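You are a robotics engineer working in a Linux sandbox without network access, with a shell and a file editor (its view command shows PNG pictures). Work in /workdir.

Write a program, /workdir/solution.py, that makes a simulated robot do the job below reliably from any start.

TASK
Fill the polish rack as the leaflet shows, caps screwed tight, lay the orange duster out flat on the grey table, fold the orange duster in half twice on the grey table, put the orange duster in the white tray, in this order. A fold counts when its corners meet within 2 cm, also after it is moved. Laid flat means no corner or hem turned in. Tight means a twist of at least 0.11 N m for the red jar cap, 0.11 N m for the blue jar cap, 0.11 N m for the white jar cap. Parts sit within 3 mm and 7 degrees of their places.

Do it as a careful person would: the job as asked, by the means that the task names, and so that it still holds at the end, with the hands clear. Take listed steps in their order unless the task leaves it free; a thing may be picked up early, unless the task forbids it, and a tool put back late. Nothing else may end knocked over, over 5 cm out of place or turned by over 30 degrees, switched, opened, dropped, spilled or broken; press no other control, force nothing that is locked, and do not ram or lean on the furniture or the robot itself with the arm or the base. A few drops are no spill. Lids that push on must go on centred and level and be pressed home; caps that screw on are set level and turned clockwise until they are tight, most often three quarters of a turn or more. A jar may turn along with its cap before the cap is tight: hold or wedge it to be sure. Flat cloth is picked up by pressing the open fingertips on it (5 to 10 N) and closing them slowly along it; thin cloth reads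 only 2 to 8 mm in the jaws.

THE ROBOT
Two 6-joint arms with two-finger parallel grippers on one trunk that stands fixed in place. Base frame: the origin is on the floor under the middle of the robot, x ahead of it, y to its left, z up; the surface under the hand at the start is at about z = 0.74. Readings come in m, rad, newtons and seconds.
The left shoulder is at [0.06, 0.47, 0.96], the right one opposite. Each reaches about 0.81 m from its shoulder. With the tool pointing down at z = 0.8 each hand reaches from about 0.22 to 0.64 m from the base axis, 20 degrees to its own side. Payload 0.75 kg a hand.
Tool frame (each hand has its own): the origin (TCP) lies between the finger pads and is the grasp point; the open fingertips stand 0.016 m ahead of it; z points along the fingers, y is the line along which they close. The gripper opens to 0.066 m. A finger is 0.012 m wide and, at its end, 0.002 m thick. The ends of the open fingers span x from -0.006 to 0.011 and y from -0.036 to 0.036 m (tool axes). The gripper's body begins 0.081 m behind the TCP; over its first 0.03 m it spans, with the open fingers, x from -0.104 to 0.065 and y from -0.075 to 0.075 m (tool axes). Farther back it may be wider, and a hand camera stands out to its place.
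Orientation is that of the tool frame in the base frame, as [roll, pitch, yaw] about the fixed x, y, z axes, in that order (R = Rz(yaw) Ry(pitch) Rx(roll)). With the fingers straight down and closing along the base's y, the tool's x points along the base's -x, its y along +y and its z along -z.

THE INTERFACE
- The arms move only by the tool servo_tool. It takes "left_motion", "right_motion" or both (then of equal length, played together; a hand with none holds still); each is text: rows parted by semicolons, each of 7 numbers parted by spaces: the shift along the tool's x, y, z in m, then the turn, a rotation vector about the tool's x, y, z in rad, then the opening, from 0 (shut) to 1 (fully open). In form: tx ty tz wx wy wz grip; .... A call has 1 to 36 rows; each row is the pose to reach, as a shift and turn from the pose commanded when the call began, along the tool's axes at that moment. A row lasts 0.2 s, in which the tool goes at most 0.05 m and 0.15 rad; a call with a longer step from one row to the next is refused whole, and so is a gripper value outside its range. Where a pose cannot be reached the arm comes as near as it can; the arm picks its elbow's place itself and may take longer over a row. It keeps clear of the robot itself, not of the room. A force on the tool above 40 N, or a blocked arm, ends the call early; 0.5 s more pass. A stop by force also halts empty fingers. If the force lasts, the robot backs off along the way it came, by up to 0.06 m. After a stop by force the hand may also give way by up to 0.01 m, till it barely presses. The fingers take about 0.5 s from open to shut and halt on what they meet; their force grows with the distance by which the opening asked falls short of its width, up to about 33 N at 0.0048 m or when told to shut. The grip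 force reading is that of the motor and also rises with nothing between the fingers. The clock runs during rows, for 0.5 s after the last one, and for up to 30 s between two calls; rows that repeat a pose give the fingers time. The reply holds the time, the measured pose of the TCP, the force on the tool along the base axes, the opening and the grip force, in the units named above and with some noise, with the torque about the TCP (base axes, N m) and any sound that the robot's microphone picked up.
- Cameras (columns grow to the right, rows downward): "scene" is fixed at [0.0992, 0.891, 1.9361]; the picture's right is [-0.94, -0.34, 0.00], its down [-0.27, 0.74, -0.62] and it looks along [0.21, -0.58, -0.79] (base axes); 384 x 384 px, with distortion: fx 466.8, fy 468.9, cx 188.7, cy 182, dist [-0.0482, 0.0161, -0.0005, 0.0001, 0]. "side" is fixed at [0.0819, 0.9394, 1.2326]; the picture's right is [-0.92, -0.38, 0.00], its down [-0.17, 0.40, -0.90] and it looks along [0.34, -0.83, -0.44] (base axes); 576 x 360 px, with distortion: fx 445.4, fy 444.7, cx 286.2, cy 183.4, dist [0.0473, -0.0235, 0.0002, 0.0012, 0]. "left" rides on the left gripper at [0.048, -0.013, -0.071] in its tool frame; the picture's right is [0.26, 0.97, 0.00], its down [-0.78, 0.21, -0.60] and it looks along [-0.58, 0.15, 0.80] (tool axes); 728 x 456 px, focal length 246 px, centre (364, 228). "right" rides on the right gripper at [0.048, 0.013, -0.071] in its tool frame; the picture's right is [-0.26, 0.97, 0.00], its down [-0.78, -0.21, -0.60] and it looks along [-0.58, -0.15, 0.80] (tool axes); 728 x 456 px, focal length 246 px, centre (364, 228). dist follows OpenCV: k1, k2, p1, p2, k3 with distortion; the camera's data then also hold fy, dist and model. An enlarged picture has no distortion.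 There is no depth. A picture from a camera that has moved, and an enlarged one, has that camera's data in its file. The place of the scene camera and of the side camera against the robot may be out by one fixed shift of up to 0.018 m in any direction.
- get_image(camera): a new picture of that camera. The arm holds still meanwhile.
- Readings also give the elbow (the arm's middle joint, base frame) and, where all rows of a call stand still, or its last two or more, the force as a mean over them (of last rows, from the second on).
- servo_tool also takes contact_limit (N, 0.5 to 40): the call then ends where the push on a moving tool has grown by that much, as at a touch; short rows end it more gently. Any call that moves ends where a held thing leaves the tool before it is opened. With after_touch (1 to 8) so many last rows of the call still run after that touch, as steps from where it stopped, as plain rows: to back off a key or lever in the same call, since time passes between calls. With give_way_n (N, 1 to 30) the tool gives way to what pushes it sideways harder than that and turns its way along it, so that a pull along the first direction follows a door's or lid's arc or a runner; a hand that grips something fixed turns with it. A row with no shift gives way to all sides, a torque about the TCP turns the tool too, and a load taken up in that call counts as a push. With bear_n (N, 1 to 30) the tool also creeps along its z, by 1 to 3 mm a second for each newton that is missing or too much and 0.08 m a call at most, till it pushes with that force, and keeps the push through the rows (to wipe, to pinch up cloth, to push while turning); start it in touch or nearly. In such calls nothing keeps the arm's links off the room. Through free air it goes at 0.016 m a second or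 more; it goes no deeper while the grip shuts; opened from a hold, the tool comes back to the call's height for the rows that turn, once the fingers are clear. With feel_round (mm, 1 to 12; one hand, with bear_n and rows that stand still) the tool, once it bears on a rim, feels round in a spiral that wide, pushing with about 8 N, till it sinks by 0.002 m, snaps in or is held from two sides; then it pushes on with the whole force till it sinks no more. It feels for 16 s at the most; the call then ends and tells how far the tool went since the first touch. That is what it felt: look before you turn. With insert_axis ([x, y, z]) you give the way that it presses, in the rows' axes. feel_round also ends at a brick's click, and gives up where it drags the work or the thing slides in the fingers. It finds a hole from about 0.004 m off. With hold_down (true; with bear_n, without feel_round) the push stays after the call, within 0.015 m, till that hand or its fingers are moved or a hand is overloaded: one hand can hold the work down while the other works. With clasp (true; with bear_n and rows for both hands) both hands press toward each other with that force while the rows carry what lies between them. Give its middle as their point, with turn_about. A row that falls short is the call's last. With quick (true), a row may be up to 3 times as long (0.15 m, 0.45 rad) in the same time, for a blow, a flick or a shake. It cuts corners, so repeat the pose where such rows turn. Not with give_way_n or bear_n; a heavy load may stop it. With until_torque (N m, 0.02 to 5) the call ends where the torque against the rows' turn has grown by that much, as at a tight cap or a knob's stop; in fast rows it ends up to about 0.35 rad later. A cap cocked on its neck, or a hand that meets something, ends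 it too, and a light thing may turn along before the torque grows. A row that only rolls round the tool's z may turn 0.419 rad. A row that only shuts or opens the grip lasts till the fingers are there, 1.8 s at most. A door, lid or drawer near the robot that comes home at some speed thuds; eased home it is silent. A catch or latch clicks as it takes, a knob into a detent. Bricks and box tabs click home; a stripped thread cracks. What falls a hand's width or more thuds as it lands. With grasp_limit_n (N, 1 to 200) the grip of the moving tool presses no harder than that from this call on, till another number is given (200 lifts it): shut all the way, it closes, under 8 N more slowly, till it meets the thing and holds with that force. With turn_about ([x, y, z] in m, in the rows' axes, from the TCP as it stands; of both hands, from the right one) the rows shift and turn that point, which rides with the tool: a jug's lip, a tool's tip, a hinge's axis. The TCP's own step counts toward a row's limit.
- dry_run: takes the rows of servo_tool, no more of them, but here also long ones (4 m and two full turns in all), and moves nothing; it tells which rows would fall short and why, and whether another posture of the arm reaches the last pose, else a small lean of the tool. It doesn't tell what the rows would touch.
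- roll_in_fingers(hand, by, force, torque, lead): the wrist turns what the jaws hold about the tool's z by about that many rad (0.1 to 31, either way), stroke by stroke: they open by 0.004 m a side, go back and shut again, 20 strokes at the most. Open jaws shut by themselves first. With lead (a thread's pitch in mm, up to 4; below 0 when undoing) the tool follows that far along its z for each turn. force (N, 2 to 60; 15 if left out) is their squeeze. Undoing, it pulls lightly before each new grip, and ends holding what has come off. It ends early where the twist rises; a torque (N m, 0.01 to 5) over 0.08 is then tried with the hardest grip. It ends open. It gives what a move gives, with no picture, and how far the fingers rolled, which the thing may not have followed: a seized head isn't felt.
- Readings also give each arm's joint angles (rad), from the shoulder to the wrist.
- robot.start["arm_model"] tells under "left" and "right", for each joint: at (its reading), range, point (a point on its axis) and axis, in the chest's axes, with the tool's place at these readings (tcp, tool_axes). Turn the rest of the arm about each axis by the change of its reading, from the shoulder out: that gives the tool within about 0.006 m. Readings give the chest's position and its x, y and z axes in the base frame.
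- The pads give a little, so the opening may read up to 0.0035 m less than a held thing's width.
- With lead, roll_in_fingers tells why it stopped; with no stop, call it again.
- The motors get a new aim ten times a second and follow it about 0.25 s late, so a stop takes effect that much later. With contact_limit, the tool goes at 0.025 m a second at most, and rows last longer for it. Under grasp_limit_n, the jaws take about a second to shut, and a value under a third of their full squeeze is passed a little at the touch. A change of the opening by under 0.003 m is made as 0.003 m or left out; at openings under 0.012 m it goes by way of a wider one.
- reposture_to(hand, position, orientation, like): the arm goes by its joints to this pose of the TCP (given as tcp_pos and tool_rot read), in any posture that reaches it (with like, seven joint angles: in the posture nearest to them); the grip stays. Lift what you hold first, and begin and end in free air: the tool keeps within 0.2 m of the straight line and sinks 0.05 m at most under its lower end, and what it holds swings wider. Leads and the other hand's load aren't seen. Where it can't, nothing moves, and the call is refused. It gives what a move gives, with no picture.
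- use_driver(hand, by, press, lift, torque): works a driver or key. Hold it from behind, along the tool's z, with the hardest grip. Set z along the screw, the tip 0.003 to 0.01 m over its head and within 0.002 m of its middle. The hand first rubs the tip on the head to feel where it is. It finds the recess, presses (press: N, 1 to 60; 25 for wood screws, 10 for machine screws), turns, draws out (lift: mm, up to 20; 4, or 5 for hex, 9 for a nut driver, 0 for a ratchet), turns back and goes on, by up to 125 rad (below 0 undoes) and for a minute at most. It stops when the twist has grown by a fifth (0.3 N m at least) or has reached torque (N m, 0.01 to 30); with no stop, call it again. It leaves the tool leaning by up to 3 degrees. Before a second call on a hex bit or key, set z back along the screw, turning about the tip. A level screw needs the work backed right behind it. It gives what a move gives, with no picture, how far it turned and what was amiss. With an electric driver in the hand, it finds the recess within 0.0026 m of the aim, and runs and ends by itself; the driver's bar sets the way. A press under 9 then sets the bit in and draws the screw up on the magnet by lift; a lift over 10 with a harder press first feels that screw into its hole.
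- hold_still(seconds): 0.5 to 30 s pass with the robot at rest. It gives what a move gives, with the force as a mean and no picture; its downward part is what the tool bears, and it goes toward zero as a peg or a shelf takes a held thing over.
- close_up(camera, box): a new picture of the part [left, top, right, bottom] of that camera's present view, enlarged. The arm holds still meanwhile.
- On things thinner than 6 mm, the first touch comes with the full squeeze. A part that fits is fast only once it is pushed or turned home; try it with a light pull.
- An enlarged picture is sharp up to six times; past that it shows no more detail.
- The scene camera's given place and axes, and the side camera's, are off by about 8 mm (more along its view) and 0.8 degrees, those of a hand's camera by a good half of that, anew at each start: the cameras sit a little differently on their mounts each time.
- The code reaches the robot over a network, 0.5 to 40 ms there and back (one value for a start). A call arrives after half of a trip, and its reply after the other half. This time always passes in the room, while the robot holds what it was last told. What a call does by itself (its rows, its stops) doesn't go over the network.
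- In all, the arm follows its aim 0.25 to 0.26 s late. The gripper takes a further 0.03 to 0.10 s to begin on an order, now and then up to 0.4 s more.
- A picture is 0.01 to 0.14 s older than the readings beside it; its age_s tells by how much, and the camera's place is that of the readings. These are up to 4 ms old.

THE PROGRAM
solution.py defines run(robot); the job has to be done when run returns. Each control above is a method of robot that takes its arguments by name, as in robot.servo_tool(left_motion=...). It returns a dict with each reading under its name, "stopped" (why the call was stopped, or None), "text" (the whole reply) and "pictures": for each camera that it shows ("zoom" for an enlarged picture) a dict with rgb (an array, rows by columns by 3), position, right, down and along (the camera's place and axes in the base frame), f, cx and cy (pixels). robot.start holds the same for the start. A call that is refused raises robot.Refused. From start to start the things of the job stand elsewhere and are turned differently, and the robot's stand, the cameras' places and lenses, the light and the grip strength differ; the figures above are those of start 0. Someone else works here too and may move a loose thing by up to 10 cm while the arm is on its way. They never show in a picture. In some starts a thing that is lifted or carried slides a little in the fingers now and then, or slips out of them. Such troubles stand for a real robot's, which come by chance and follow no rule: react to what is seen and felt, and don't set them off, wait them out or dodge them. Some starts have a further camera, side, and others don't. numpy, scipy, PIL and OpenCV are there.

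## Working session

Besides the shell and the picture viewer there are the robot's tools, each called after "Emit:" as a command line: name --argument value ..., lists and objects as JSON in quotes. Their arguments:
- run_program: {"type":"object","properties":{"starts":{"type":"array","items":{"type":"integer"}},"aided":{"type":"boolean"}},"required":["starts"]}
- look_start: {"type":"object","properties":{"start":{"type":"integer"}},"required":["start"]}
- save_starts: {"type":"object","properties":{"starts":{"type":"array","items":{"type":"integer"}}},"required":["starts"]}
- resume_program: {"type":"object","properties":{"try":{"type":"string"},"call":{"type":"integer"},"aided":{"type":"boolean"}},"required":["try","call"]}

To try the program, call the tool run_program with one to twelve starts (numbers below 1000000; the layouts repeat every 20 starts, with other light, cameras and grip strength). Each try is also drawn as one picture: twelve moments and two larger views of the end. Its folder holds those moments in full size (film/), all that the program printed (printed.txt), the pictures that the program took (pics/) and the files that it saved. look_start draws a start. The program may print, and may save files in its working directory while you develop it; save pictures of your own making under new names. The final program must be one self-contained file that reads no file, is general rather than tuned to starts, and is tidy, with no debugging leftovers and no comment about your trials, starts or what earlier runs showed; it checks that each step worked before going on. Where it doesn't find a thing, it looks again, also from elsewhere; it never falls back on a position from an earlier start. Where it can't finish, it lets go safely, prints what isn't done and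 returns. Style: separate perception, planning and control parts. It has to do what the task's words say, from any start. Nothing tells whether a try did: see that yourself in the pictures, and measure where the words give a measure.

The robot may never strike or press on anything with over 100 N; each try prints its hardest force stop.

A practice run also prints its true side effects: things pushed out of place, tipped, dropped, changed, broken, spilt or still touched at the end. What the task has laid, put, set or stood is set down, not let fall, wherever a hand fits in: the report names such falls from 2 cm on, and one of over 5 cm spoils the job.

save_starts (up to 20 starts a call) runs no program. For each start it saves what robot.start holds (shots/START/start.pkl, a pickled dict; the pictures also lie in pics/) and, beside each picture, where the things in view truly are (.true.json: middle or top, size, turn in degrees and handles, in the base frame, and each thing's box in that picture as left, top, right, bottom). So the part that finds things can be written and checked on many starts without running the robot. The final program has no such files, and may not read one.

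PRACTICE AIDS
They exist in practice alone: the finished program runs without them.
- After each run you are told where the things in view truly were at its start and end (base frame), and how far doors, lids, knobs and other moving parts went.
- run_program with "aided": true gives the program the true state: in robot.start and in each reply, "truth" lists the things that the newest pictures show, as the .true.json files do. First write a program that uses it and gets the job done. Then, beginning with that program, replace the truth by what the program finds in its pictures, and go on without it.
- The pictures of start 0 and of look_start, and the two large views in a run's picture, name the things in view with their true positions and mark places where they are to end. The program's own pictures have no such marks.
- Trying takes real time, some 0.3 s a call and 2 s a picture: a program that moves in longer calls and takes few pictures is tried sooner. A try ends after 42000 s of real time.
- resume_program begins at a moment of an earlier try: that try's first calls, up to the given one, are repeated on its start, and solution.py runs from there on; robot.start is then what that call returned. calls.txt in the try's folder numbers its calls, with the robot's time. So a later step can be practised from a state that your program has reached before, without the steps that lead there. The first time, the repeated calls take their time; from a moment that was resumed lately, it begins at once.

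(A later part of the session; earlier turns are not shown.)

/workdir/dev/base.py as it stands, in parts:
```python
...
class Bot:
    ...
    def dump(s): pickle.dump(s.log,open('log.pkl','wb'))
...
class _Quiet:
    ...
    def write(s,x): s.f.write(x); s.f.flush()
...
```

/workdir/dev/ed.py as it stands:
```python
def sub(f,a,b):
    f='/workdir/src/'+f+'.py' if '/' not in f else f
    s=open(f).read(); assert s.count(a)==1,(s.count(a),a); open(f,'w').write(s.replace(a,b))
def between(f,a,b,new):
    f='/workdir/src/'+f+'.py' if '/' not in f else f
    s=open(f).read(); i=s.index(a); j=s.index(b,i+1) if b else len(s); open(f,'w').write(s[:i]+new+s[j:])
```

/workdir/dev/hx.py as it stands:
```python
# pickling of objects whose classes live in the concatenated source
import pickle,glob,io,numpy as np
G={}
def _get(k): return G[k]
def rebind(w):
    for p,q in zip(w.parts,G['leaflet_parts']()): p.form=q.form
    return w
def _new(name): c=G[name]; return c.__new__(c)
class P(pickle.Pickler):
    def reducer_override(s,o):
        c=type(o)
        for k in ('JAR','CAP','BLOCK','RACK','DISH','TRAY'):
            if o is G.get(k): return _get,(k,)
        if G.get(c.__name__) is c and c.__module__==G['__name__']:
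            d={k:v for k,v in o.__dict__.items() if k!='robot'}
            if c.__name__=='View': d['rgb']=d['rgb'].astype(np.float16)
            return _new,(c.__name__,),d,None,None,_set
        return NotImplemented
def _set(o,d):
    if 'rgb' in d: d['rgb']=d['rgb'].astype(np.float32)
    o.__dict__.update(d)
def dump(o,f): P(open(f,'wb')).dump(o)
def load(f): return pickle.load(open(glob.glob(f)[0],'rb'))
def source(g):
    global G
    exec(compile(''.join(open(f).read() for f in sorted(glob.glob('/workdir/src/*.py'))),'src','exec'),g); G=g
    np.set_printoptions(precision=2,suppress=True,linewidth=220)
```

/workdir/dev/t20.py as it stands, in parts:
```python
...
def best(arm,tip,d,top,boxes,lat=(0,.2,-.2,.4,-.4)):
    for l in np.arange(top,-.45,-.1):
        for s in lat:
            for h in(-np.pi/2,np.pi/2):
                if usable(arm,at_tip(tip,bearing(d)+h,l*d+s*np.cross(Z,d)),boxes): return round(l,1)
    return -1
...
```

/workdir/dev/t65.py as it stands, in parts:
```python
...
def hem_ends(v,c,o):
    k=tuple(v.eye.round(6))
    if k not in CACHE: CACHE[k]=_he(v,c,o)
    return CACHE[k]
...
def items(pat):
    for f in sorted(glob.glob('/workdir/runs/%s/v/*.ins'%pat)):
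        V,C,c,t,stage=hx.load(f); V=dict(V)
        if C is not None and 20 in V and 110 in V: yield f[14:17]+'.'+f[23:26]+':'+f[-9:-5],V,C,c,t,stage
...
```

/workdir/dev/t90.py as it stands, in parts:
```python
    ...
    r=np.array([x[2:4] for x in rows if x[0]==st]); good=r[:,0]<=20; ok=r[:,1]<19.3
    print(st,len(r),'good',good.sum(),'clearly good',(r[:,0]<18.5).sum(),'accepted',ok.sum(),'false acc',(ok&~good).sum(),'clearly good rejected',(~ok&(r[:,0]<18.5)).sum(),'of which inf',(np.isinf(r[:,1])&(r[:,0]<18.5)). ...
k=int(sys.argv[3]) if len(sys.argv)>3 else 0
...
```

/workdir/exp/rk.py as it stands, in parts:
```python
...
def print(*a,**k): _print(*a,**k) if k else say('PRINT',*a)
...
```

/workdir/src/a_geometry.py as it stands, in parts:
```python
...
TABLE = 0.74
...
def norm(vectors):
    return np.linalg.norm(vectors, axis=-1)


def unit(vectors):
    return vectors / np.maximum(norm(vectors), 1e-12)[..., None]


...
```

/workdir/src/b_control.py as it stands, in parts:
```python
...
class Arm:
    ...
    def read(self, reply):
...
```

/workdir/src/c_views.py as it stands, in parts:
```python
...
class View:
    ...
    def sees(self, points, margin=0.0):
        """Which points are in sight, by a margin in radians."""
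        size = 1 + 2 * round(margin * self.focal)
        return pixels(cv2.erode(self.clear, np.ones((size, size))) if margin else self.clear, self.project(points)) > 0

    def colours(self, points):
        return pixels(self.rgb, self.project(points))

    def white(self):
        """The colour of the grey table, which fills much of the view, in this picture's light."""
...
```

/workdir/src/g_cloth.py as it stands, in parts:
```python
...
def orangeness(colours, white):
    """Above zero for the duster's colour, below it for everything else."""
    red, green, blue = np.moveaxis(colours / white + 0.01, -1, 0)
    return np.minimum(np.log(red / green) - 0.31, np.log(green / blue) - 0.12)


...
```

View /workdir/view/m1.png

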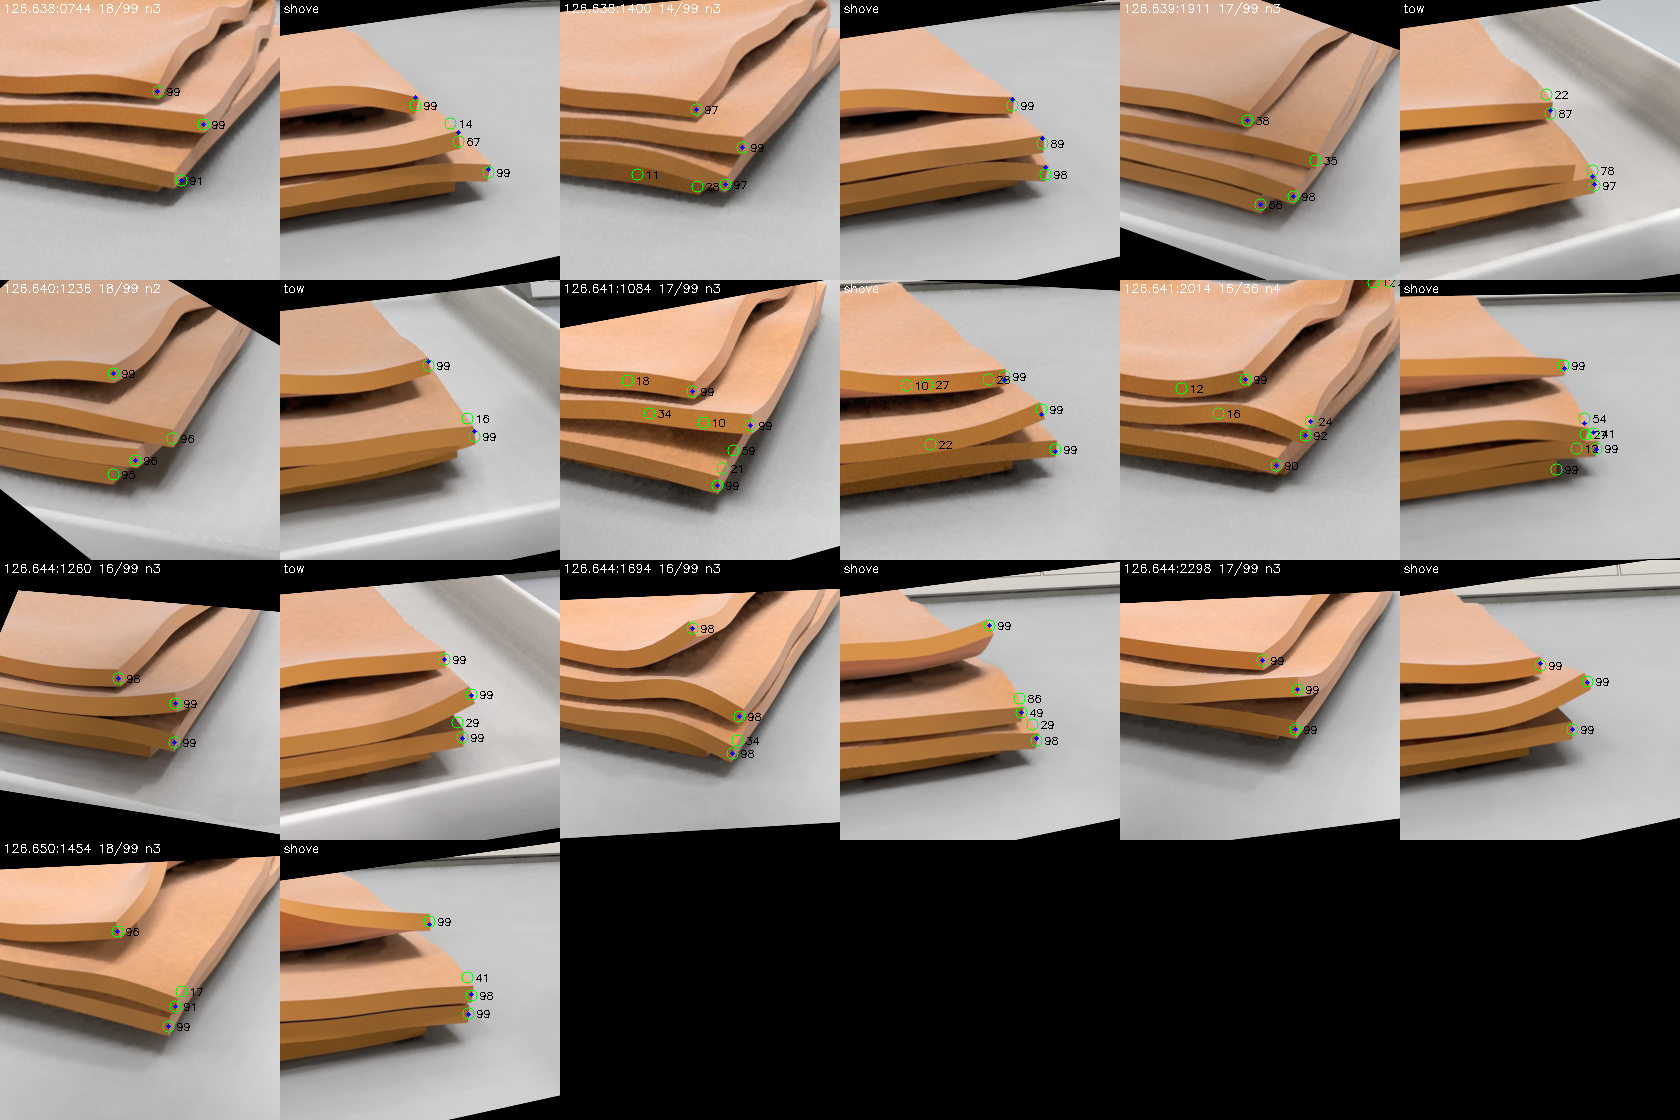

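View /workdir/view/m.png

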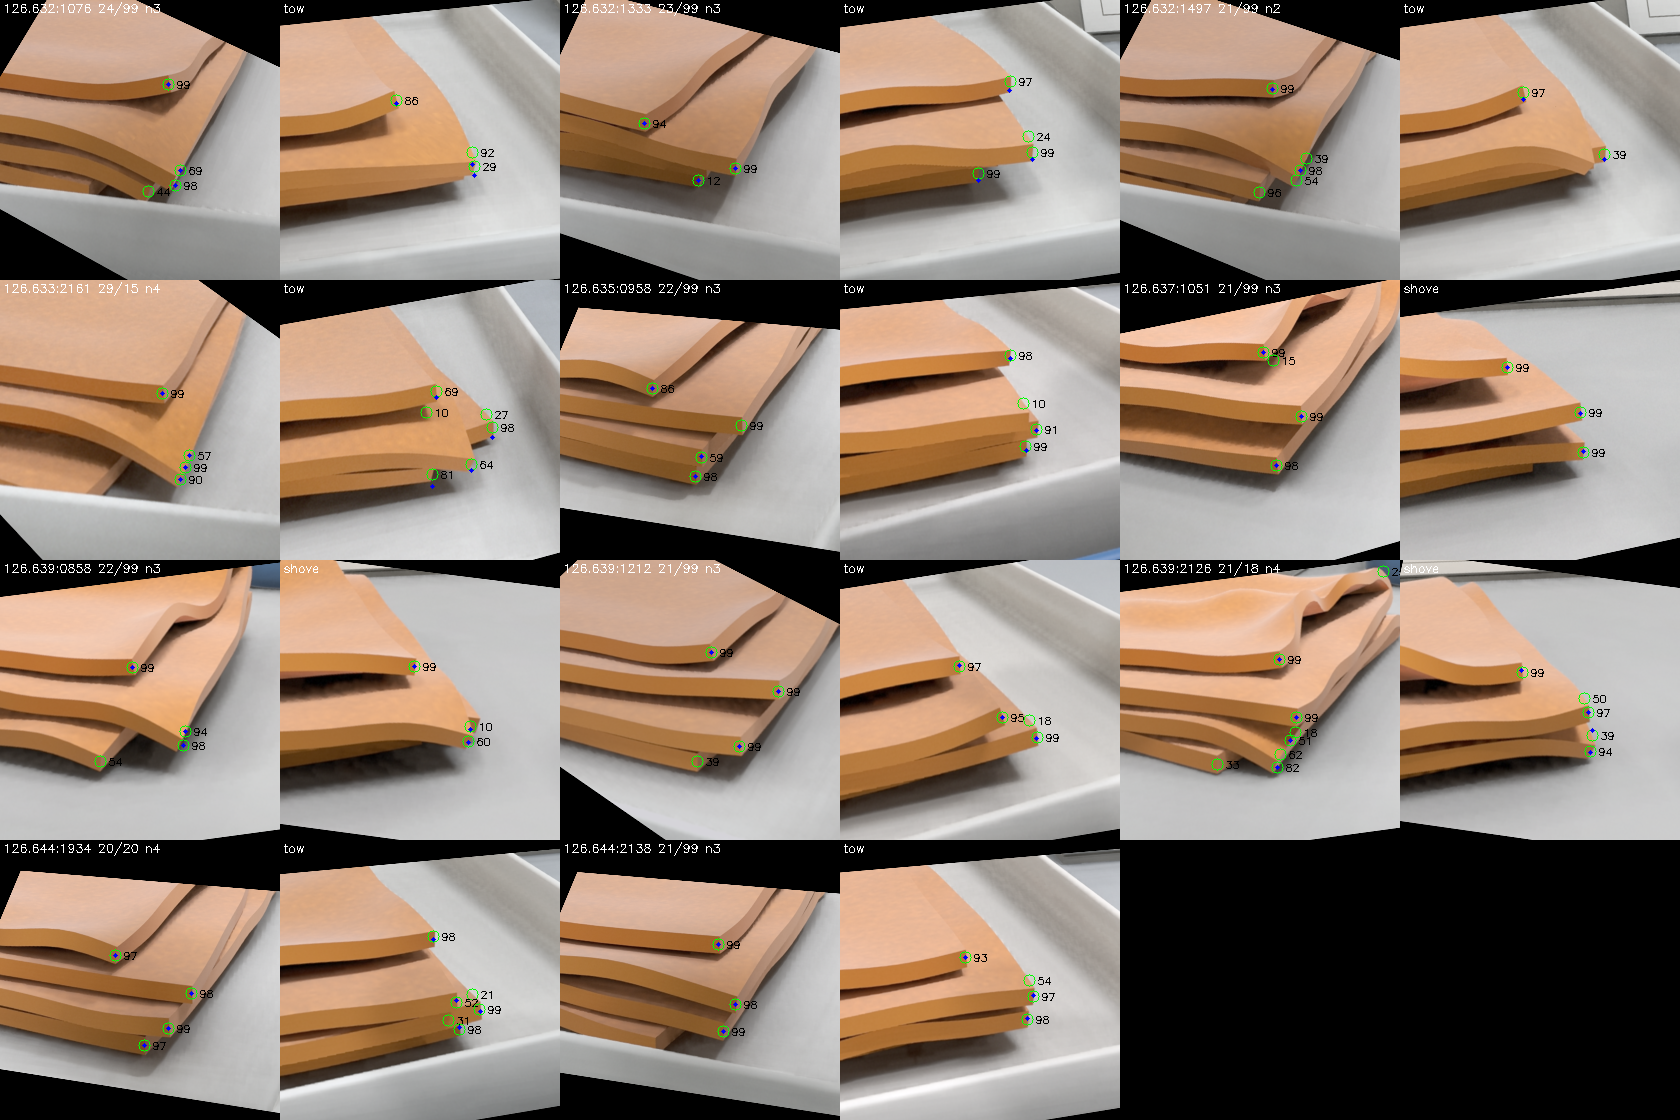

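```bash
cd /workdir && grep -n "def orangeness" -A8 src/*.py; grep -n "^import\|^from\|THICKNESS =\|THICKNESS," src/a_geometry.py src/g_cloth.py
cat > dev/g1.py <<'EOF'
"""cache of rectified pictures for the gate"""
import sys; sys.path.insert(0,'/workdir/dev')
from t65 import *
out=[]
for name,V,C,c,t,stage in items('12*'):
    o=t+np.cross(Z,t); vs=[]
    for v in (V[20],V[110]):
        ac=unit(np.cross(Z,v.eye-c)); axes=.00025*np.array([ac*np.sign(ac@o),-Z]); org=c-[160,160]@axes; pts=org+np.mgrid[:280,:280].T@axes
        r,l=hem_ends(v,c,o); places=(r+v.eye-org)@axes.T/.00025**2
        vs.append(dict(eye=v.eye,axes=axes,org=org,col=(v.colours(pts)/v.white()).astype(np.float16),seen=v.sees(pts),places=places,lik=l))
    out.append(dict(name=name,C=C,c=c,t=t,stage=stage,vs=vs))
pickle.dump(out,open('/workdir/dev/gate.pkl','wb')); print(len(out))
for st in('shove','tow'):
  for k in (0,1):
    e=np.array([[np.arcsin(unit(x['vs'][k]['eye']-x['c'])[2]),norm(x['vs'][k]['eye']-x['c'])] for x in out if x['stage']==st]); print(st,k,np.percentile(e,[0,25,50,75,100],axis=0).T.round(2).tolist())
  z=np.array([1000*(x['C'][:,2]-TABLE) for x in out if x['stage']==st]); print(np.percentile(z,[0,10,50,90,100],axis=0))
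EOF
python3 dev/g1.py; sync
```

```text
src/g_cloth.py:10:def orangeness(colours, white):
src/g_cloth.py-11-    """Above zero for the duster's colour, below it for everything else."""
src/g_cloth.py-12-    red, green, blue = np.moveaxis(colours / white + 0.01, -1, 0)
src/g_cloth.py-13-    return np.minimum(np.log(red / green) - 0.31, np.log(green / blue) - 0.12)
src/g_cloth.py-14-
src/g_cloth.py-15-
src/g_cloth.py-16-def evenly_spaced(outline):
src/g_cloth.py-17-    """A closed outline, smoothed, running anticlockwise in steps of STEP."""
src/g_cloth.py-18-    if np.cross(outline, np.roll(outline, -1, axis=0))[:, 2].sum() < 0:
src/a_geometry.py:6:import contextlib
src/a_geometry.py:7:import copy
src/a_geometry.py:8:import functools
src/a_geometry.py:9:import itertools
src/a_geometry.py:10:from dataclasses import dataclass
src/a_geometry.py:12:import cv2
src/a_geometry.py:13:import numpy as np
src/a_geometry.py:14:from scipy.interpolate import interp1d
src/a_geometry.py:15:from scipy.optimize import least_squares, linear_sum_assignment
src/a_geometry.py:16:from scipy.spatial.transform import Rotation
src/g_cloth.py:6:THICKNESS = 0.004
166
shove 0 [[0.34, 0.37, 0.45, 0.46, 0.51], [0.21, 0.21, 0.21, 0.21, 0.26]]
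shove 1 [[0.34, 0.34, 0.35, 0.35, 0.36], [0.21, 0.21, 0.21, 0.21, 0.26]]
[[ 3.   3.   8.  20. ]
 [ 3.   3.8 11.8 21. ]
 [ 3.   7.  15.  25. ]
 [ 3.  10.2 20.2 30. ]
 [ 5.  13.  24.  33. ]]
tow 0 [[0.42, 0.44, 0.45, 0.45, 0.56], [0.21, 0.21, 0.21, 0.21, 0.26]]
tow 1 [[0.43, 0.44, 0.44, 0.45, 0.47], [0.21, 0.21, 0.21, 0.26, 0.26]]
[[ 7.   8.  11.  24. ]
 [ 7.  10.  16.  25. ]
 [ 7.  12.  20.  28. ]
 [ 7.4 15.  25.  32. ]
 [10.  18.  29.  36. ]]
```

```bash
cd /workdir && cat > dev/g2.py <<'EOF'
import sys,pickle; sys.path.insert(0,'/workdir/dev')
import hx; hx.source(globals())
from scipy.ndimage import uniform_filter1d,maximum_filter1d
np.set_printoptions(precision=1,suppress=True,linewidth=200)
DATA=pickle.load(open('/workdir/dev/gate.pkl','rb'))
def width(P): return 1000*norm((P[:,None]-P)[...,:2]).max(initial=0)
def px(v,Q):
    n=np.cross(*v['axes']); r=Q-v['eye']; Q=v['eye']+r*(((v['org']-v['eye'])@n)/(r@n))[...,None]; return (Q-v['org'])@v['axes'].T/.00025**2
def steps(colours,seen,full=False):
    o=orangeness(cv2.GaussianBlur(colours,(0,0),.7),1)
    mask=cv2.morphologyEx(((o>0.05)&seen).astype(np.uint8),cv2.MORPH_OPEN,np.ones((3,3)))
    depth=(mask*np.arange(len(mask))[:,None]).max(0).astype(float)
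    bulge=depth-uniform_filter1d(depth,17)
    inner=cv2.erode(seen.astype(np.uint8),np.ones((21,21)),borderValue=0)
    cols=[c for c in np.nonzero((bulge==maximum_filter1d(bulge,17))&(bulge>1.2))[0] if inner[int(depth[c]),c]]
    r=np.array([[c,depth[c],bulge[c]] for c in cols]).reshape(-1,3)
    return (r,depth) if full else r
def pic(x,k,P=(),txt=''):
    v=x['vs'][k]; col=v['col'].astype(np.float32); im=np.ascontiguousarray((255*np.clip(col*.7,0,1)**.7).astype(np.uint8)[...,::-1])
    r,depth=steps(col,v['seen'],True)
    for c,d in enumerate(depth): im[int(d),c]=(255,255,0)
    for c,d,b in r: cv2.circle(im,(int(c),int(d)),4,(0,0,255)); cv2.putText(im,'%.1f'%b,(int(c)-8,int(d)+16),0,.35,(0,0,160))
    for q,p in zip(v['places'].astype(int),v['lik']):
        if p>.1: cv2.circle(im,tuple(q),6,(0,255,0)); cv2.putText(im,'%d'%(p*100),(q[0]+8,q[1]+4),0,.35,(0,0,0))
    for Q in P: cv2.circle(im,tuple(px(v,Q).astype(int)),2,(255,0,0),-1)
    cv2.putText(im,x['name'][4:]+' %.0f '%width(x['C'])+txt,(3,12),0,.4,(255,255,255)); return im
def sheet(ims):
    ims=ims[:24]
    while len(ims)%6: ims.append(ims[0]*0)
    cv2.imwrite('/workdir/view/m.png',np.vstack([np.hstack(ims[i:i+6]) for i in range(0,len(ims),6)]))
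if __name__=='__main__':
    names=sys.argv[1:]
    sheet([pic(x,k) for x in DATA if x['name'][4:] in names for k in (0,1)])
EOF
python3 dev/g2.py 632:1649 633:1458 634:1409 636:2149 637:0570 638:0744 639:1911 641:1084 633:2161 639:2126 639:0858 632:1497
```

```text
(no output)
```

View /workdir/view/m.png

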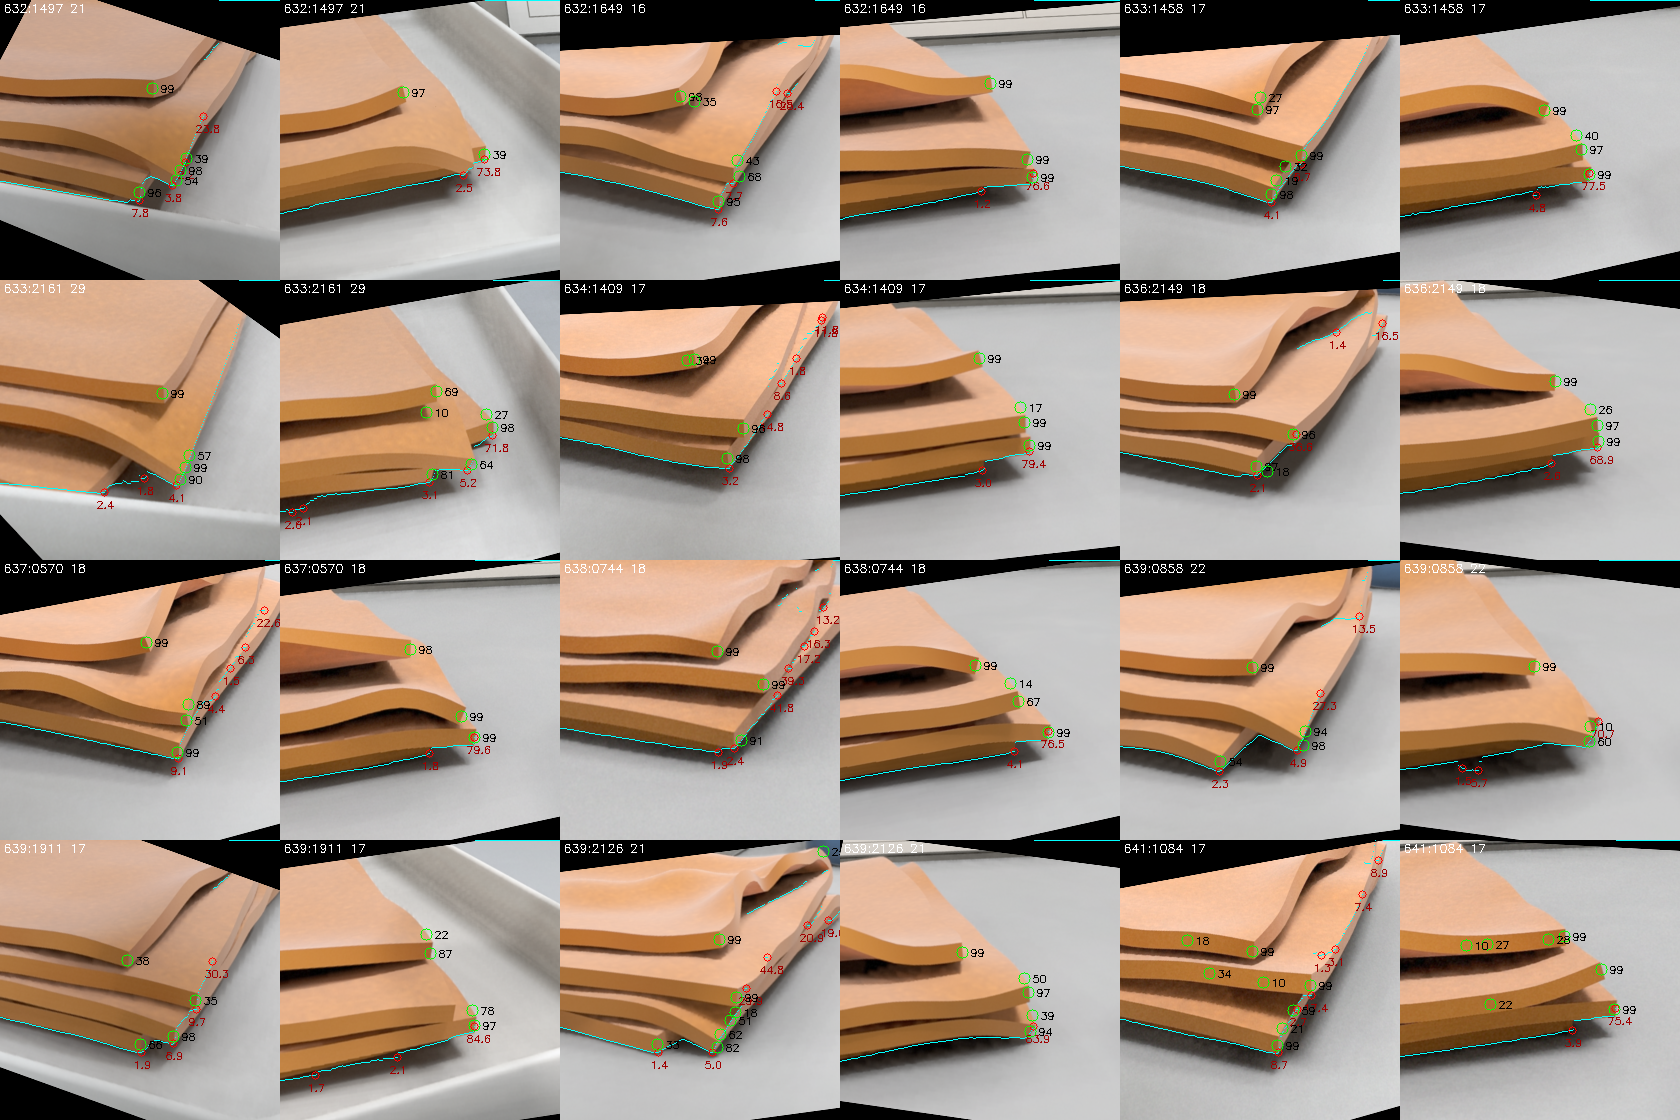

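```bash
cd /workdir && cat > dev/g3.py <<'EOF'
from g2 import *
import g2
def steps(colours,seen,full=False):
    chroma=cv2.GaussianBlur(colours[...,0]-colours[...,2],(0,0),.7)
    depth=np.maximum.accumulate(np.clip(chroma[::-1]/.15-1.1,0,1)).sum(0)
    bulge=depth-uniform_filter1d(depth,17)
    inner=cv2.erode(seen.astype(np.uint8),np.ones((21,21)),borderValue=0)
    cols=[c for c in np.nonzero((bulge==maximum_filter1d(bulge,13))&(bulge>.5))[0] if inner[min(279,int(depth[c])),c]]
    r=np.array([[c,depth[c],bulge[c]] for c in cols]).reshape(-1,3)[:3]
    return (r,depth) if full else r
g2.steps=steps
def shift(x,v):
    """best image shift of the true corners onto detections"""
    T=px(v,x['C']); best=(-1,None)
    for dx in np.arange(-30,31,1.):
        for dy in np.arange(-30,31,1.):
            d=norm(T[:,None]+[dx,dy]-v['places']); s=(v['lik']*np.exp(-d**2/50)).max(1).sum()-(dx*dx+dy*dy)/4000
            if s>best[0]: best=(s,np.array([dx,dy]))
    return best[1]
if __name__=='__main__':
    if len(sys.argv)>1: sheet([pic(x,k) for x in DATA if x['name'][4:] in sys.argv[1:] for k in (0,1)]); sys.exit()
    S=[];R=[]
    for x in DATA:
        for k,v in enumerate(x['vs']):
            s=v['shift']=shift(x,v); S.append(s); T=px(v,x['C'])+s
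            for i,(c,d,b) in enumerate(steps(v['col'].astype(np.float32),v['seen'])):
                e=[c,d]-T; j=np.argmin(norm(e-[0,8])); ok=norm(e[j]-[0,8])<9
                R.append((x['name'][4:],k,b,j if ok else -1,*e[j]))
                if ok: break
    pickle.dump(DATA,open('/workdir/dev/gate.pkl','wb'))
    S=np.array(S)/4; print('shift',np.percentile(S[::2],[2,10,50,90,98],axis=0).T,np.percentile(S[1::2],[2,10,50,90,98],axis=0).T)
    for k in (0,1):
        for j in (0,1,2,3):
            r=np.array([q[2:] for q in R if q[1]==k and q[3]==j])
            if len(r): print(k,j,len(r),'bulge',np.sort(r[:,0])[:14],'err',r[:,2:].mean(0),r[:,2:].std(0))
        print('false',[(q[0],round(q[2],1)) for q in R if q[1]==k and q[3]<0])
EOF
cd dev && python3 g3.py
```

```text
shift [[-7.5 -6.8  0.   7.5  7.5]
 [-3.7 -0.8  0.2  4.2  5.4]] [[-7.5 -5.2 -1.   5.   7.5]
 [-6.  -4.2  1.   6.   7.2]]
0 0 82 bulge [0.9 1.  1.1 1.1 1.2 1.3 1.3 1.5 1.6 1.6 1.6 1.6 1.6 1.6] err [0.1 8.7] [2.9 2.1]
0 1 52 bulge [0.9 2.2 2.4 2.5 2.5 2.6 2.6 2.6 2.7 2.7 2.8 2.8 2.8 2.9] err [0.8 7.6] [2.1 1.8]
0 2 9 bulge [2.  2.3 2.4 2.9 3.7 4.2 4.3 4.5 4.8] err [0.7 8.4] [2.3 1.2]
false [('632:0871', np.float64(4.6)), ('632:0871', np.float64(1.7)), ('632:0896', np.float64(1.7)), ('632:0896', np.float64(7.5)), ('632:0896', np.float64(4.2)), ('632:1076', np.float64(4.0)), ('632:1076', np.float64(3.7)), ('632:1076', np.float64(4.7)), ('632:1308', np.float64(3.4)), ('632:1308', np.float64(3.3)), ('632:1308', np.float64(0.7)), ('632:1333', np.float64(2.9)), ('632:1333', np.float64(3.5)), ('632:1333', np.float64(0.5)), ('632:1471', np.float64(1.2)), ('632:1471', np.float64(4.0)), ('632:1471', np.float64(5.4)), ('632:1497', np.float64(1.8)), ('632:1497', np.float64(0.5)), ('632:1497', np.float64(5.6)), ('632:1649',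 np.float64(3.8)), ('632:1674', np.float64(3.5)), ('632:1674', np.float64(3.9)), ('632:1863', np.float64(3.8)), ('632:2084', np.float64(1.3)), ('632:2084', np.float64(3.9)), ('632:2111', np.float64(4.6)), ('632:2111', np.float64(3.3)), ('632:2293', np.float64(2.3)), ('632:2293', np.float64(0.6)), ('632:2293', np.float64(7.1)), ('632:2319', np.float64(2.1)), ('632:2319', np.float64(4.6)), ('633:2161', np.float64(2.0)), ('633:2161', np.float64(3.3)), ('635:0703', np.float64(4.0)), ('635:0703', np.float64(1.5)), ('635:1106', np.float64(0.8)), ('635:1131', np.float64(4.8)), ('636:0781', np.float64(1.6)), ('636:0811', np.float64(2.4)), ('636:1157', np.float64(4.5)), ('636:1157', np.float64(3.4)), ('636:1184', np.float64(4.1)), ('636:1494', np.float64(2.1)), ('636:1523', np.float64(3.9)), ('636:2149', np.float64(1.3)), ('636:2179', np.float64(2.8)), ('638:0585', np.float64(7.4)), ('638:0585', np.float64(1.7)), ('638:0771', np.float64(4.9)), ('638:0771', np.float64(2.4)), ('638:1260', np.float64(1.9)), ('638:1260', np.float64(1.2)), ('638:1260', np.float64(7.1)), ('638:1429', np.float64(4.7)), ('638:1429', np.float64(4.5)), ('638:1429', np.float64(0.6)), ('638:1787', np.float64(3.5)), ('638:1787', np.float64(3.3)), ('638:1787', np.float64(0.9)), ('639:0579', np.float64(3.0)), ('641:1710', np.float64(5.6)), ('641:1710', np.float64(6.7)), ('641:1710', np.float64(2.9)), ('644:0794', np.float64(0.6)), ('644:1260', np.float64(2.5)), ('644:1260', np.float64(3.5)), ('644:1694', np.float64(1.4)), ('644:2138', np.float64(1.9)), ('644:2138', np.float64(2.2))]
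1 0 100 bulge [0.6 0.7 0.7 0.8 0.8 1.2 1.3 1.3 1.6 1.7 1.8 1.8 2.1 2.1] err [-0.6  8.6] [2.1 2.2]
1 1 27 bulge [ 3.3  3.7  3.9  5.1  6.4  7.   7.9  8.5  9.4 14.5 19.6 20.8 22.2 66.3] err [-0.4  8.6] [1.6 2.9]
1 2 5 bulge [ 3.4 54.1 61.4 68.6 74.1] err [-0.8  8.9] [1.7 1.4]
false [('632:0871', np.float64(7.3)), ('632:0871', np.float64(59.2)), ('632:0896', np.float64(5.7)), ('632:0896', np.float64(62.7)), ('632:1050', np.float64(2.8)), ('632:1050', np.float64(71.7)), ('632:1076', np.float64(69.1)), ('632:1308', np.float64(7.6)), ('632:1333', np.float64(5.7)), ('632:1471', np.float64(4.1)), ('632:1497', np.float64(2.2)), ('632:1497', np.float64(71.8)), ('632:1649', np.float64(0.9)), ('632:1674', np.float64(59.3)), ('632:1863', np.float64(1.0)), ('632:1863', np.float64(78.3)), ('632:2084', np.float64(74.2)), ('632:2111', np.float64(73.8)), ('632:2293', np.float64(9.0)), ('632:2319', np.float64(6.0)), ('633:0597', np.float64(69.0)), ('633:1458', np.float64(0.5)), ('633:1458', np.float64(71.0)), ('636:1157', np.float64(0.5)), ('636:1184', np.float64(64.1)), ('636:2149', np.float64(0.6)), ('636:2149', np.float64(0.6)), ('637:0596', np.float64(0.7)), ('637:0596', np.float64(73.9)), ('637:0852', np.float64(80.5)), ('637:0878', np.float64(77.1)), ('637:1223', np.float64(1.0)), ('637:1859', np.float64(71.3)), ('638:0556', np.float64(3.0)), ('638:0556', np.float64(16.6)), ('638:0556', np.float64(60.0)), ('638:0585', np.float64(3.2)), ('638:0585', np.float64(78.8)), ('638:0744', np.float64(3.4)), ('638:0744', np.float64(69.5)), ('638:0771', np.float64(2.0)), ('638:0771', np.float64(82.1)), ('638:1233', np.float64(18.1)), ('638:1233', np.float64(53.9)), ('638:1260', np.float64(10.3)), ('638:1260', np.float64(60.3)), ('638:1400', np.float64(0.9)), ('638:1400', np.float64(70.7)), ('638:1429',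 np.float64(73.3)), ('638:1759', np.float64(6.6)), ('638:1759', np.float64(74.9)), ('638:1787', np.float64(4.6)), ('638:1787', np.float64(73.9)), ('638:2173', np.float64(5.3)), ('638:2173', np.float64(71.9)), ('639:1185', np.float64(0.6)), ('639:1348', np.float64(0.7)), ('639:1884', np.float64(0.6)), ('639:1884', np.float64(0.6)), ('639:1884', np.float64(75.0)), ('639:2126', np.float64(0.5)), ('639:2126', np.float64(78.6)), ('640:1794', np.float64(0.6)), ('640:1944', np.float64(12.4)), ('640:2294', np.float64(0.9)), ('641:1084', np.float64(2.5)), ('641:1084', np.float64(73.8)), ('641:1531', np.float64(0.5)), ('641:1531', np.float64(0.7)), ('641:1531', np.float64(82.9)), ('641:1559', np.float64(57.8)), ('644:1448', np.float64(69.4)), ('644:1694', np.float64(76.8))]
```

```bash
cd /workdir/dev && python3 - <<'EOF'
exec(open('ed.py').read())
s=open('g3.py').read()
a=s.index("    T=px(v,x['C']); best"); b=s.index("if __name__")
s=s[:a]+"""    T=px(v,x['C']); G=np.mgrid[-70:71,-50:51].reshape(2,-1).T*1.
    d=norm(G[:,None,None]+T[:,None]-v['places']); s=(v['lik']*np.exp(-d**2/50)).max(2).sum(1)-(G**2).sum(1)/20000
    return G[s.argmax()]
"""+s[b:]
s=s.replace("print('false',[(q[0],round(q[2],1)) for q in R if q[1]==k and q[3]<0])","print('false',' '.join('%s/%.1f'%(q[0],q[2]) for q in R if q[1]==k and q[3]<0 and q[2]>.65))")
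s+="""    import collections; E=collections.defaultdict(list)
    for x in DATA: E[x['name'][4:7],x['stage']].append(np.r_[x['vs'][0]['shift'],x['vs'][1]['shift']]/4)
    for k in E: print(k,np.median(E[k],0),np.std(E[k],0))
"""
open('g3.py','w').write(s)
EOF
python3 g3.py
```

```text
shift [[-12.8  -8.    0.5  11.5  16.4]
 [ -4.5  -2.5   0.    3.4   5.4]] [[-15.4  -5.8  -1.2   8.6  17.3]
 [ -8.9  -4.5   1.2   6.6  10.3]]
0 0 109 bulge [0.8 0.9 1.  1.1 1.1 1.2 1.2 1.3 1.3 1.3 1.4 1.5 1.6 1.6] err [-0.3  8.4] [2.  2.1]
0 1 38 bulge [0.9 0.9 2.5 2.6 2.7 2.7 2.8 2.8 2.8 2.9 2.9 3.  3.1 3.2] err [0.4 7.3] [1.8 2. ]
0 2 5 bulge [2.7 3.4 3.8 4.  4.2] err [0.4 6.7] [4.1 1.4]
false 632:0871/4.6 632:0871/1.7 632:0896/1.7 632:0896/7.5 632:0896/4.2 632:1050/4.3 632:1076/4.0 632:1076/3.7 632:1076/4.7 632:1333/2.9 632:1333/3.5 632:1471/1.2 632:1497/1.8 632:1497/5.6 632:1674/3.5 632:1674/3.9 632:1863/3.8 632:2084/1.3 632:2084/3.9 632:2111/4.6 632:2111/3.3 632:2293/2.3 632:2293/7.1 632:2319/2.1 632:2319/4.6 633:2161/2.0 633:2161/3.3 638:0585/7.4 638:0771/4.9 638:0771/2.4 638:1260/1.9 638:1429/4.7 638:1429/4.5 638:1787/3.5 638:1787/3.3 641:1710/5.6 641:1710/6.7 641:1710/2.9
1 0 107 bulge [0.6 0.7 0.7 0.8 0.8 0.9 0.9 1.  1.2 1.3 1.3 1.6 1.7 1.8] err [-1.1  8.9] [1.8 1.7]
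1 1 32 bulge [ 2.8  3.7  4.6  5.1  5.3  6.4  6.6  7.   7.9  8.5  9.4 14.5 19.6 20.8] err [-0.1  8.7] [1.5 2.8]
1 2 8 bulge [ 2.2  3.4 16.6 54.1 61.4 68.6 69.1 74.1] err [-0.3 10.3] [1.9 3. ]
false 632:0896/5.7 632:1674/59.3 632:2084/74.2 633:0597/69.0 633:1458/71.0 636:1184/64.1 637:0596/0.7 637:0596/73.9 637:0852/80.5 637:0878/77.1 637:1223/1.0 637:1859/71.3 638:0556/3.0 638:0744/3.4 638:0744/69.5 638:0771/2.0 638:0771/82.1 638:1429/73.3 638:1571/3.3 638:1571/70.9 639:1348/0.7 639:1884/75.0 639:2126/78.6 640:1944/12.4 640:2294/0.9 641:1531/0.7 641:1531/82.9 641:1559/57.8 644:1448/69.4 644:1694/76.8
('629', 'shove') [-5.6  1.6  4.4 -2. ] [0.1 0.1 0.1 0.2]
('632', 'shove') [ 16.2  -1.8 -14.2   7. ] [5.3 5.1 0.6 0.6]
('632', 'tow') [  0.    0.  -15.5  10.8] [0.  0.  2.4 1.8]
('633', 'shove') [-2.   0.  -1.2 -0.2] [0.3 0.3 0.3 0.2]
('633', 'tow') [-2.2  1.1 -1.5 -0.2] [0.3 0.4 0.5 0.3]
('634', 'shove') [-4.4  1.8  5.  -2.1] [0.2 0.7 0.1 0.3]
('634', 'tow') [-8.   1.1  3.9 -4.8] [0.3 0.2 0.4 0.3]
('635', 'shove') [ 8.8  0.2 -3.5  2. ] [0.2 0.4 0.3 0.1]
('635', 'tow') [ 9.8 -3.9 -3.8  1.2] [0.3 0.3 0.3 0.2]
('636', 'shove') [-11.    0.8  -0.8  -3.2] [0.2 0.3 0.2 0.5]
('636', 'tow') [-12.8  -1.   -0.6  -6.9] [0.3 0.6 1.  0.7]
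('637', 'shove') [ 4.5  0.1 -0.5  1. ] [0.2 0.3 0.3 0.3]
('637', 'tow') [ 4.8 -0.5 -0.5  1.5] [0.2 0.4 0.4 0.3]
('638', 'shove') [-7.5  4.5 15.2 -2.8] [0.6 0.5 4.5 5.9]
('638', 'tow') [-11.2  -0.5  13.    0. ] [2.7 6.3 8.  6.3]
('639', 'shove') [ 8.8 -0.1 -4.1  4. ] [0.4 0.5 0.5 0.2]
('639', 'tow') [12.2  0.  -3.2  7. ] [0.3 0.3 0.6 0.3]
('640', 'shove') [-2.  -0.5 -2.8  0. ] [0.1 0.4 0.3 0.2]
('640', 'tow') [-2.  -0.5 -2.8  1. ] [0.5 0.3 0.1 0.3]
('641', 'shove') [ 0.1  5.2  9.2 -0.1] [0.4 1.2 0.5 0.5]
('641', 'tow') [-6.5  3.2  7.9 -4.5] [0.6 0.4 0.7 0.3]
('644', 'shove') [ 9.8 -2.8 -5.5  3.5] [0.3 0.7 0.5 0.3]
('644', 'tow') [11.6 -1.2 -5.2  6.2] [0.5 0.2 0.6 0.2]
('650', 'shove') [ 3.2  0.2 -0.5  1.5] [0.4 0.3 0.1 0.2]
('650', 'tow') [ 5.8  0.2 -0.8  3. ] [0.1 0.2 0.4 0.2]
```

```bash
cd /workdir/dev && cat > g4.py <<'EOF'
from g3 import *
import g3
O=dict(TH=.8,MERGE=7,DZ=.0045,PLANE=1,SEP=0.,CLEAR=.6,MARG=1.1,MIN=.2)
for a in sys.argv[1:]:
    if '=' in a and a.split('=')[0] in O: O[a.split('=')[0]]=float(a.split('=')[1])
def sight(v):
    if 'steps' not in v: v['steps']=steps(v['col'].astype(np.float32),v['seen'])
    P,L=v['places'],v['lik']; s=[q for q in v['steps'] if q[2]>O['TH']][:1]
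    foot=None
    if s:
        f=s[0][:2]+[.5,-8.5]; keep=norm(P-f)>O['MERGE']; P,L=np.vstack([f,P[keep]]),np.r_[1,L[keep]]
    return v['org']+P@v['axes']-v['eye'],L
class V_: pass
def corners(eyes,sights):
    (rays_a, likely_a), (rays_b, likely_b), (eye_a, eye_b) = *sights, eyes
    crossing = np.cross(rays_a[:, None], rays_b)[..., 2:]
    on_a = eye_a + rays_a[:, None] * np.cross(eye_b - eye_a, rays_b)[:, 2:] / crossing
    on_b = eye_b + rays_b * np.cross(eye_b - eye_a, rays_a)[:, None, 2:] / crossing
    best = 0.0, np.zeros((0, 3)),[],0
    for offset in np.arange(-0.005, 0.0051, 0.0005):
        merits = np.sqrt(np.outer(likely_a, likely_b)) / (1 + (((on_a - on_b)[..., 2] - offset) / 0.0015) ** 4)
        pairs = sorted(zip(*linear_sum_assignment(merits, maximize=True)), key=lambda pair: -merits[pair])[:4]
        total = sum(merits[pair] for pair in pairs) - (offset / 0.008) ** 2
        if total > best[0]:
            pairs=[pair for pair in pairs if merits[pair] > O['MIN']]
            best = total, np.reshape([on_a[pair] for pair in pairs], (-1, 3)),pairs,offset
    return best[1:]
def gate(x):
    S=[sight(v) for v in x['vs']]; eyes=[v['eye'] for v in x['vs']]; P,pairs,off=corners(eyes,S); x['P']=P; x['off']=off
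    clear=[r[l>O['CLEAR']] for r,l in S]
    if len(P)<3: return np.inf
    extra=[]
    for k in (0,1):
        if O['PLANE'] and 0 not in [p[k] for p in pairs]:
            r=S[k][0][0]; e=eyes[k]+k*off*Z; extra.append(e+r*(P[:,2].min()-O['DZ']-e[2])/r[2])
    x['P']=Q=np.vstack([P,*extra]); x['n']='%d+%d'%(len(P),len(extra))
    if max(map(len,[Q,*clear]))<4: return np.inf
    return max(width(g) for g in [Q]+[r*(1 if len(Q)>=4 else O['MARG']) for r in clear])
def report():
    for x in DATA: x['n']='-'; x['g']=gate(x); x['true']=width(x['C'])
    for st in ('shove','tow'):
        X=[x for x in DATA if x['stage']==st]; t=np.array([x['true'] for x in X]); g=np.array([x['g'] for x in X]); ok=g<19.3; f=np.isfinite(g)
        print(st,'accepted',ok.sum(),'false',(ok&(t>20)).sum(),'good rejected',(~ok&(t<18.5)).sum(),'inf',(~f).sum(),'err pct',np.percentile((g-t)[f],[0,5,25,50,75,95,100]))
        print('   ',' '.join('%s(%s %.1f:%+.1f)'%(x['name'][4:],x['n'],x['true'],x['g']-x['true']) for x in X if (x['g']-x['true']>2 and x['true']<19) or x['g']-x['true']<-1.5))
if __name__=='__main__':
    report(); print('offsets',np.percentile([1000*x['off'] for x in DATA],[0,5,50,95,100]))
    B=[x for x in DATA if (x['g']-x['true']>3 and x['true']<19) or x['g']-x['true']<-2]; print(len(B))
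    sheet([pic(x,k,x['P'],'%.0f %s'%(x['g'],x['n'])) for x in B for k in (0,1)])
EOF
python3 g4.py PLANE=0; python3 g4.py
```

```text
shove accepted 62 false 0 good rejected 3 inf 2 err pct [-6.9 -1.  -0.3  0.2  0.8 11.5 24.4]
    632:1471(3+0 17.0:+inf) 633:1458(4+0 16.6:-2.5) 639:0702(3+0 19.0:+24.4) 640:1944(4+0 19.1:-6.9) 640:2294(4+0 18.9:+4.2) 641:2014(4+0 16.3:+19.7) 641:2251(3+0 18.0:+2.1) 650:1031(4+0 14.3:+2.1)
tow accepted 44 false 0 good rejected 3 inf 4 err pct [-8.6 -1.  -0.3  0.2  0.7  1.9  2.4]
    633:2161(4+0 29.4:-8.6) 639:1911(3+0 17.0:+inf) 640:1236(3+0 18.4:-2.0) 640:1970(4+0 15.6:-1.9) 641:0569(3+0 14.8:+inf)
offsets [-3.5 -2.5 -0.5  1.   2. ]
10
shove accepted 61 false 0 good rejected 4 inf 2 err pct [-6.9 -1.  -0.3  0.2  0.8 18.1 24. ]
    632:1471(3+0 17.0:+inf) 633:1458(4+0 16.6:-2.5) 637:0852(4+1 14.4:+5.6) 639:0702(3+1 19.0:+20.5) 640:1944(4+0 19.1:-6.9) 640:2294(4+0 18.9:+4.2) 641:2014(4+1 16.3:+19.7) 641:2251(3+0 18.0:+2.1) 650:1031(4+1 14.3:+2.1)
tow accepted 44 false 0 good rejected 3 inf 4 err pct [-3.3 -1.  -0.4  0.2  0.8  2.   4.1]
    633:2161(4+1 29.4:-3.3) 637:0878(4+1 15.2:+4.1) 637:1886(4+1 15.0:+3.2) 639:1911(3+0 17.0:+inf) 640:1236(3+0 18.4:-2.0) 640:1970(4+0 15.6:-1.9) 641:0569(3+0 14.8:+inf)
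offsets [-3.5 -2.5 -0.5  1.   2. ]
13
```

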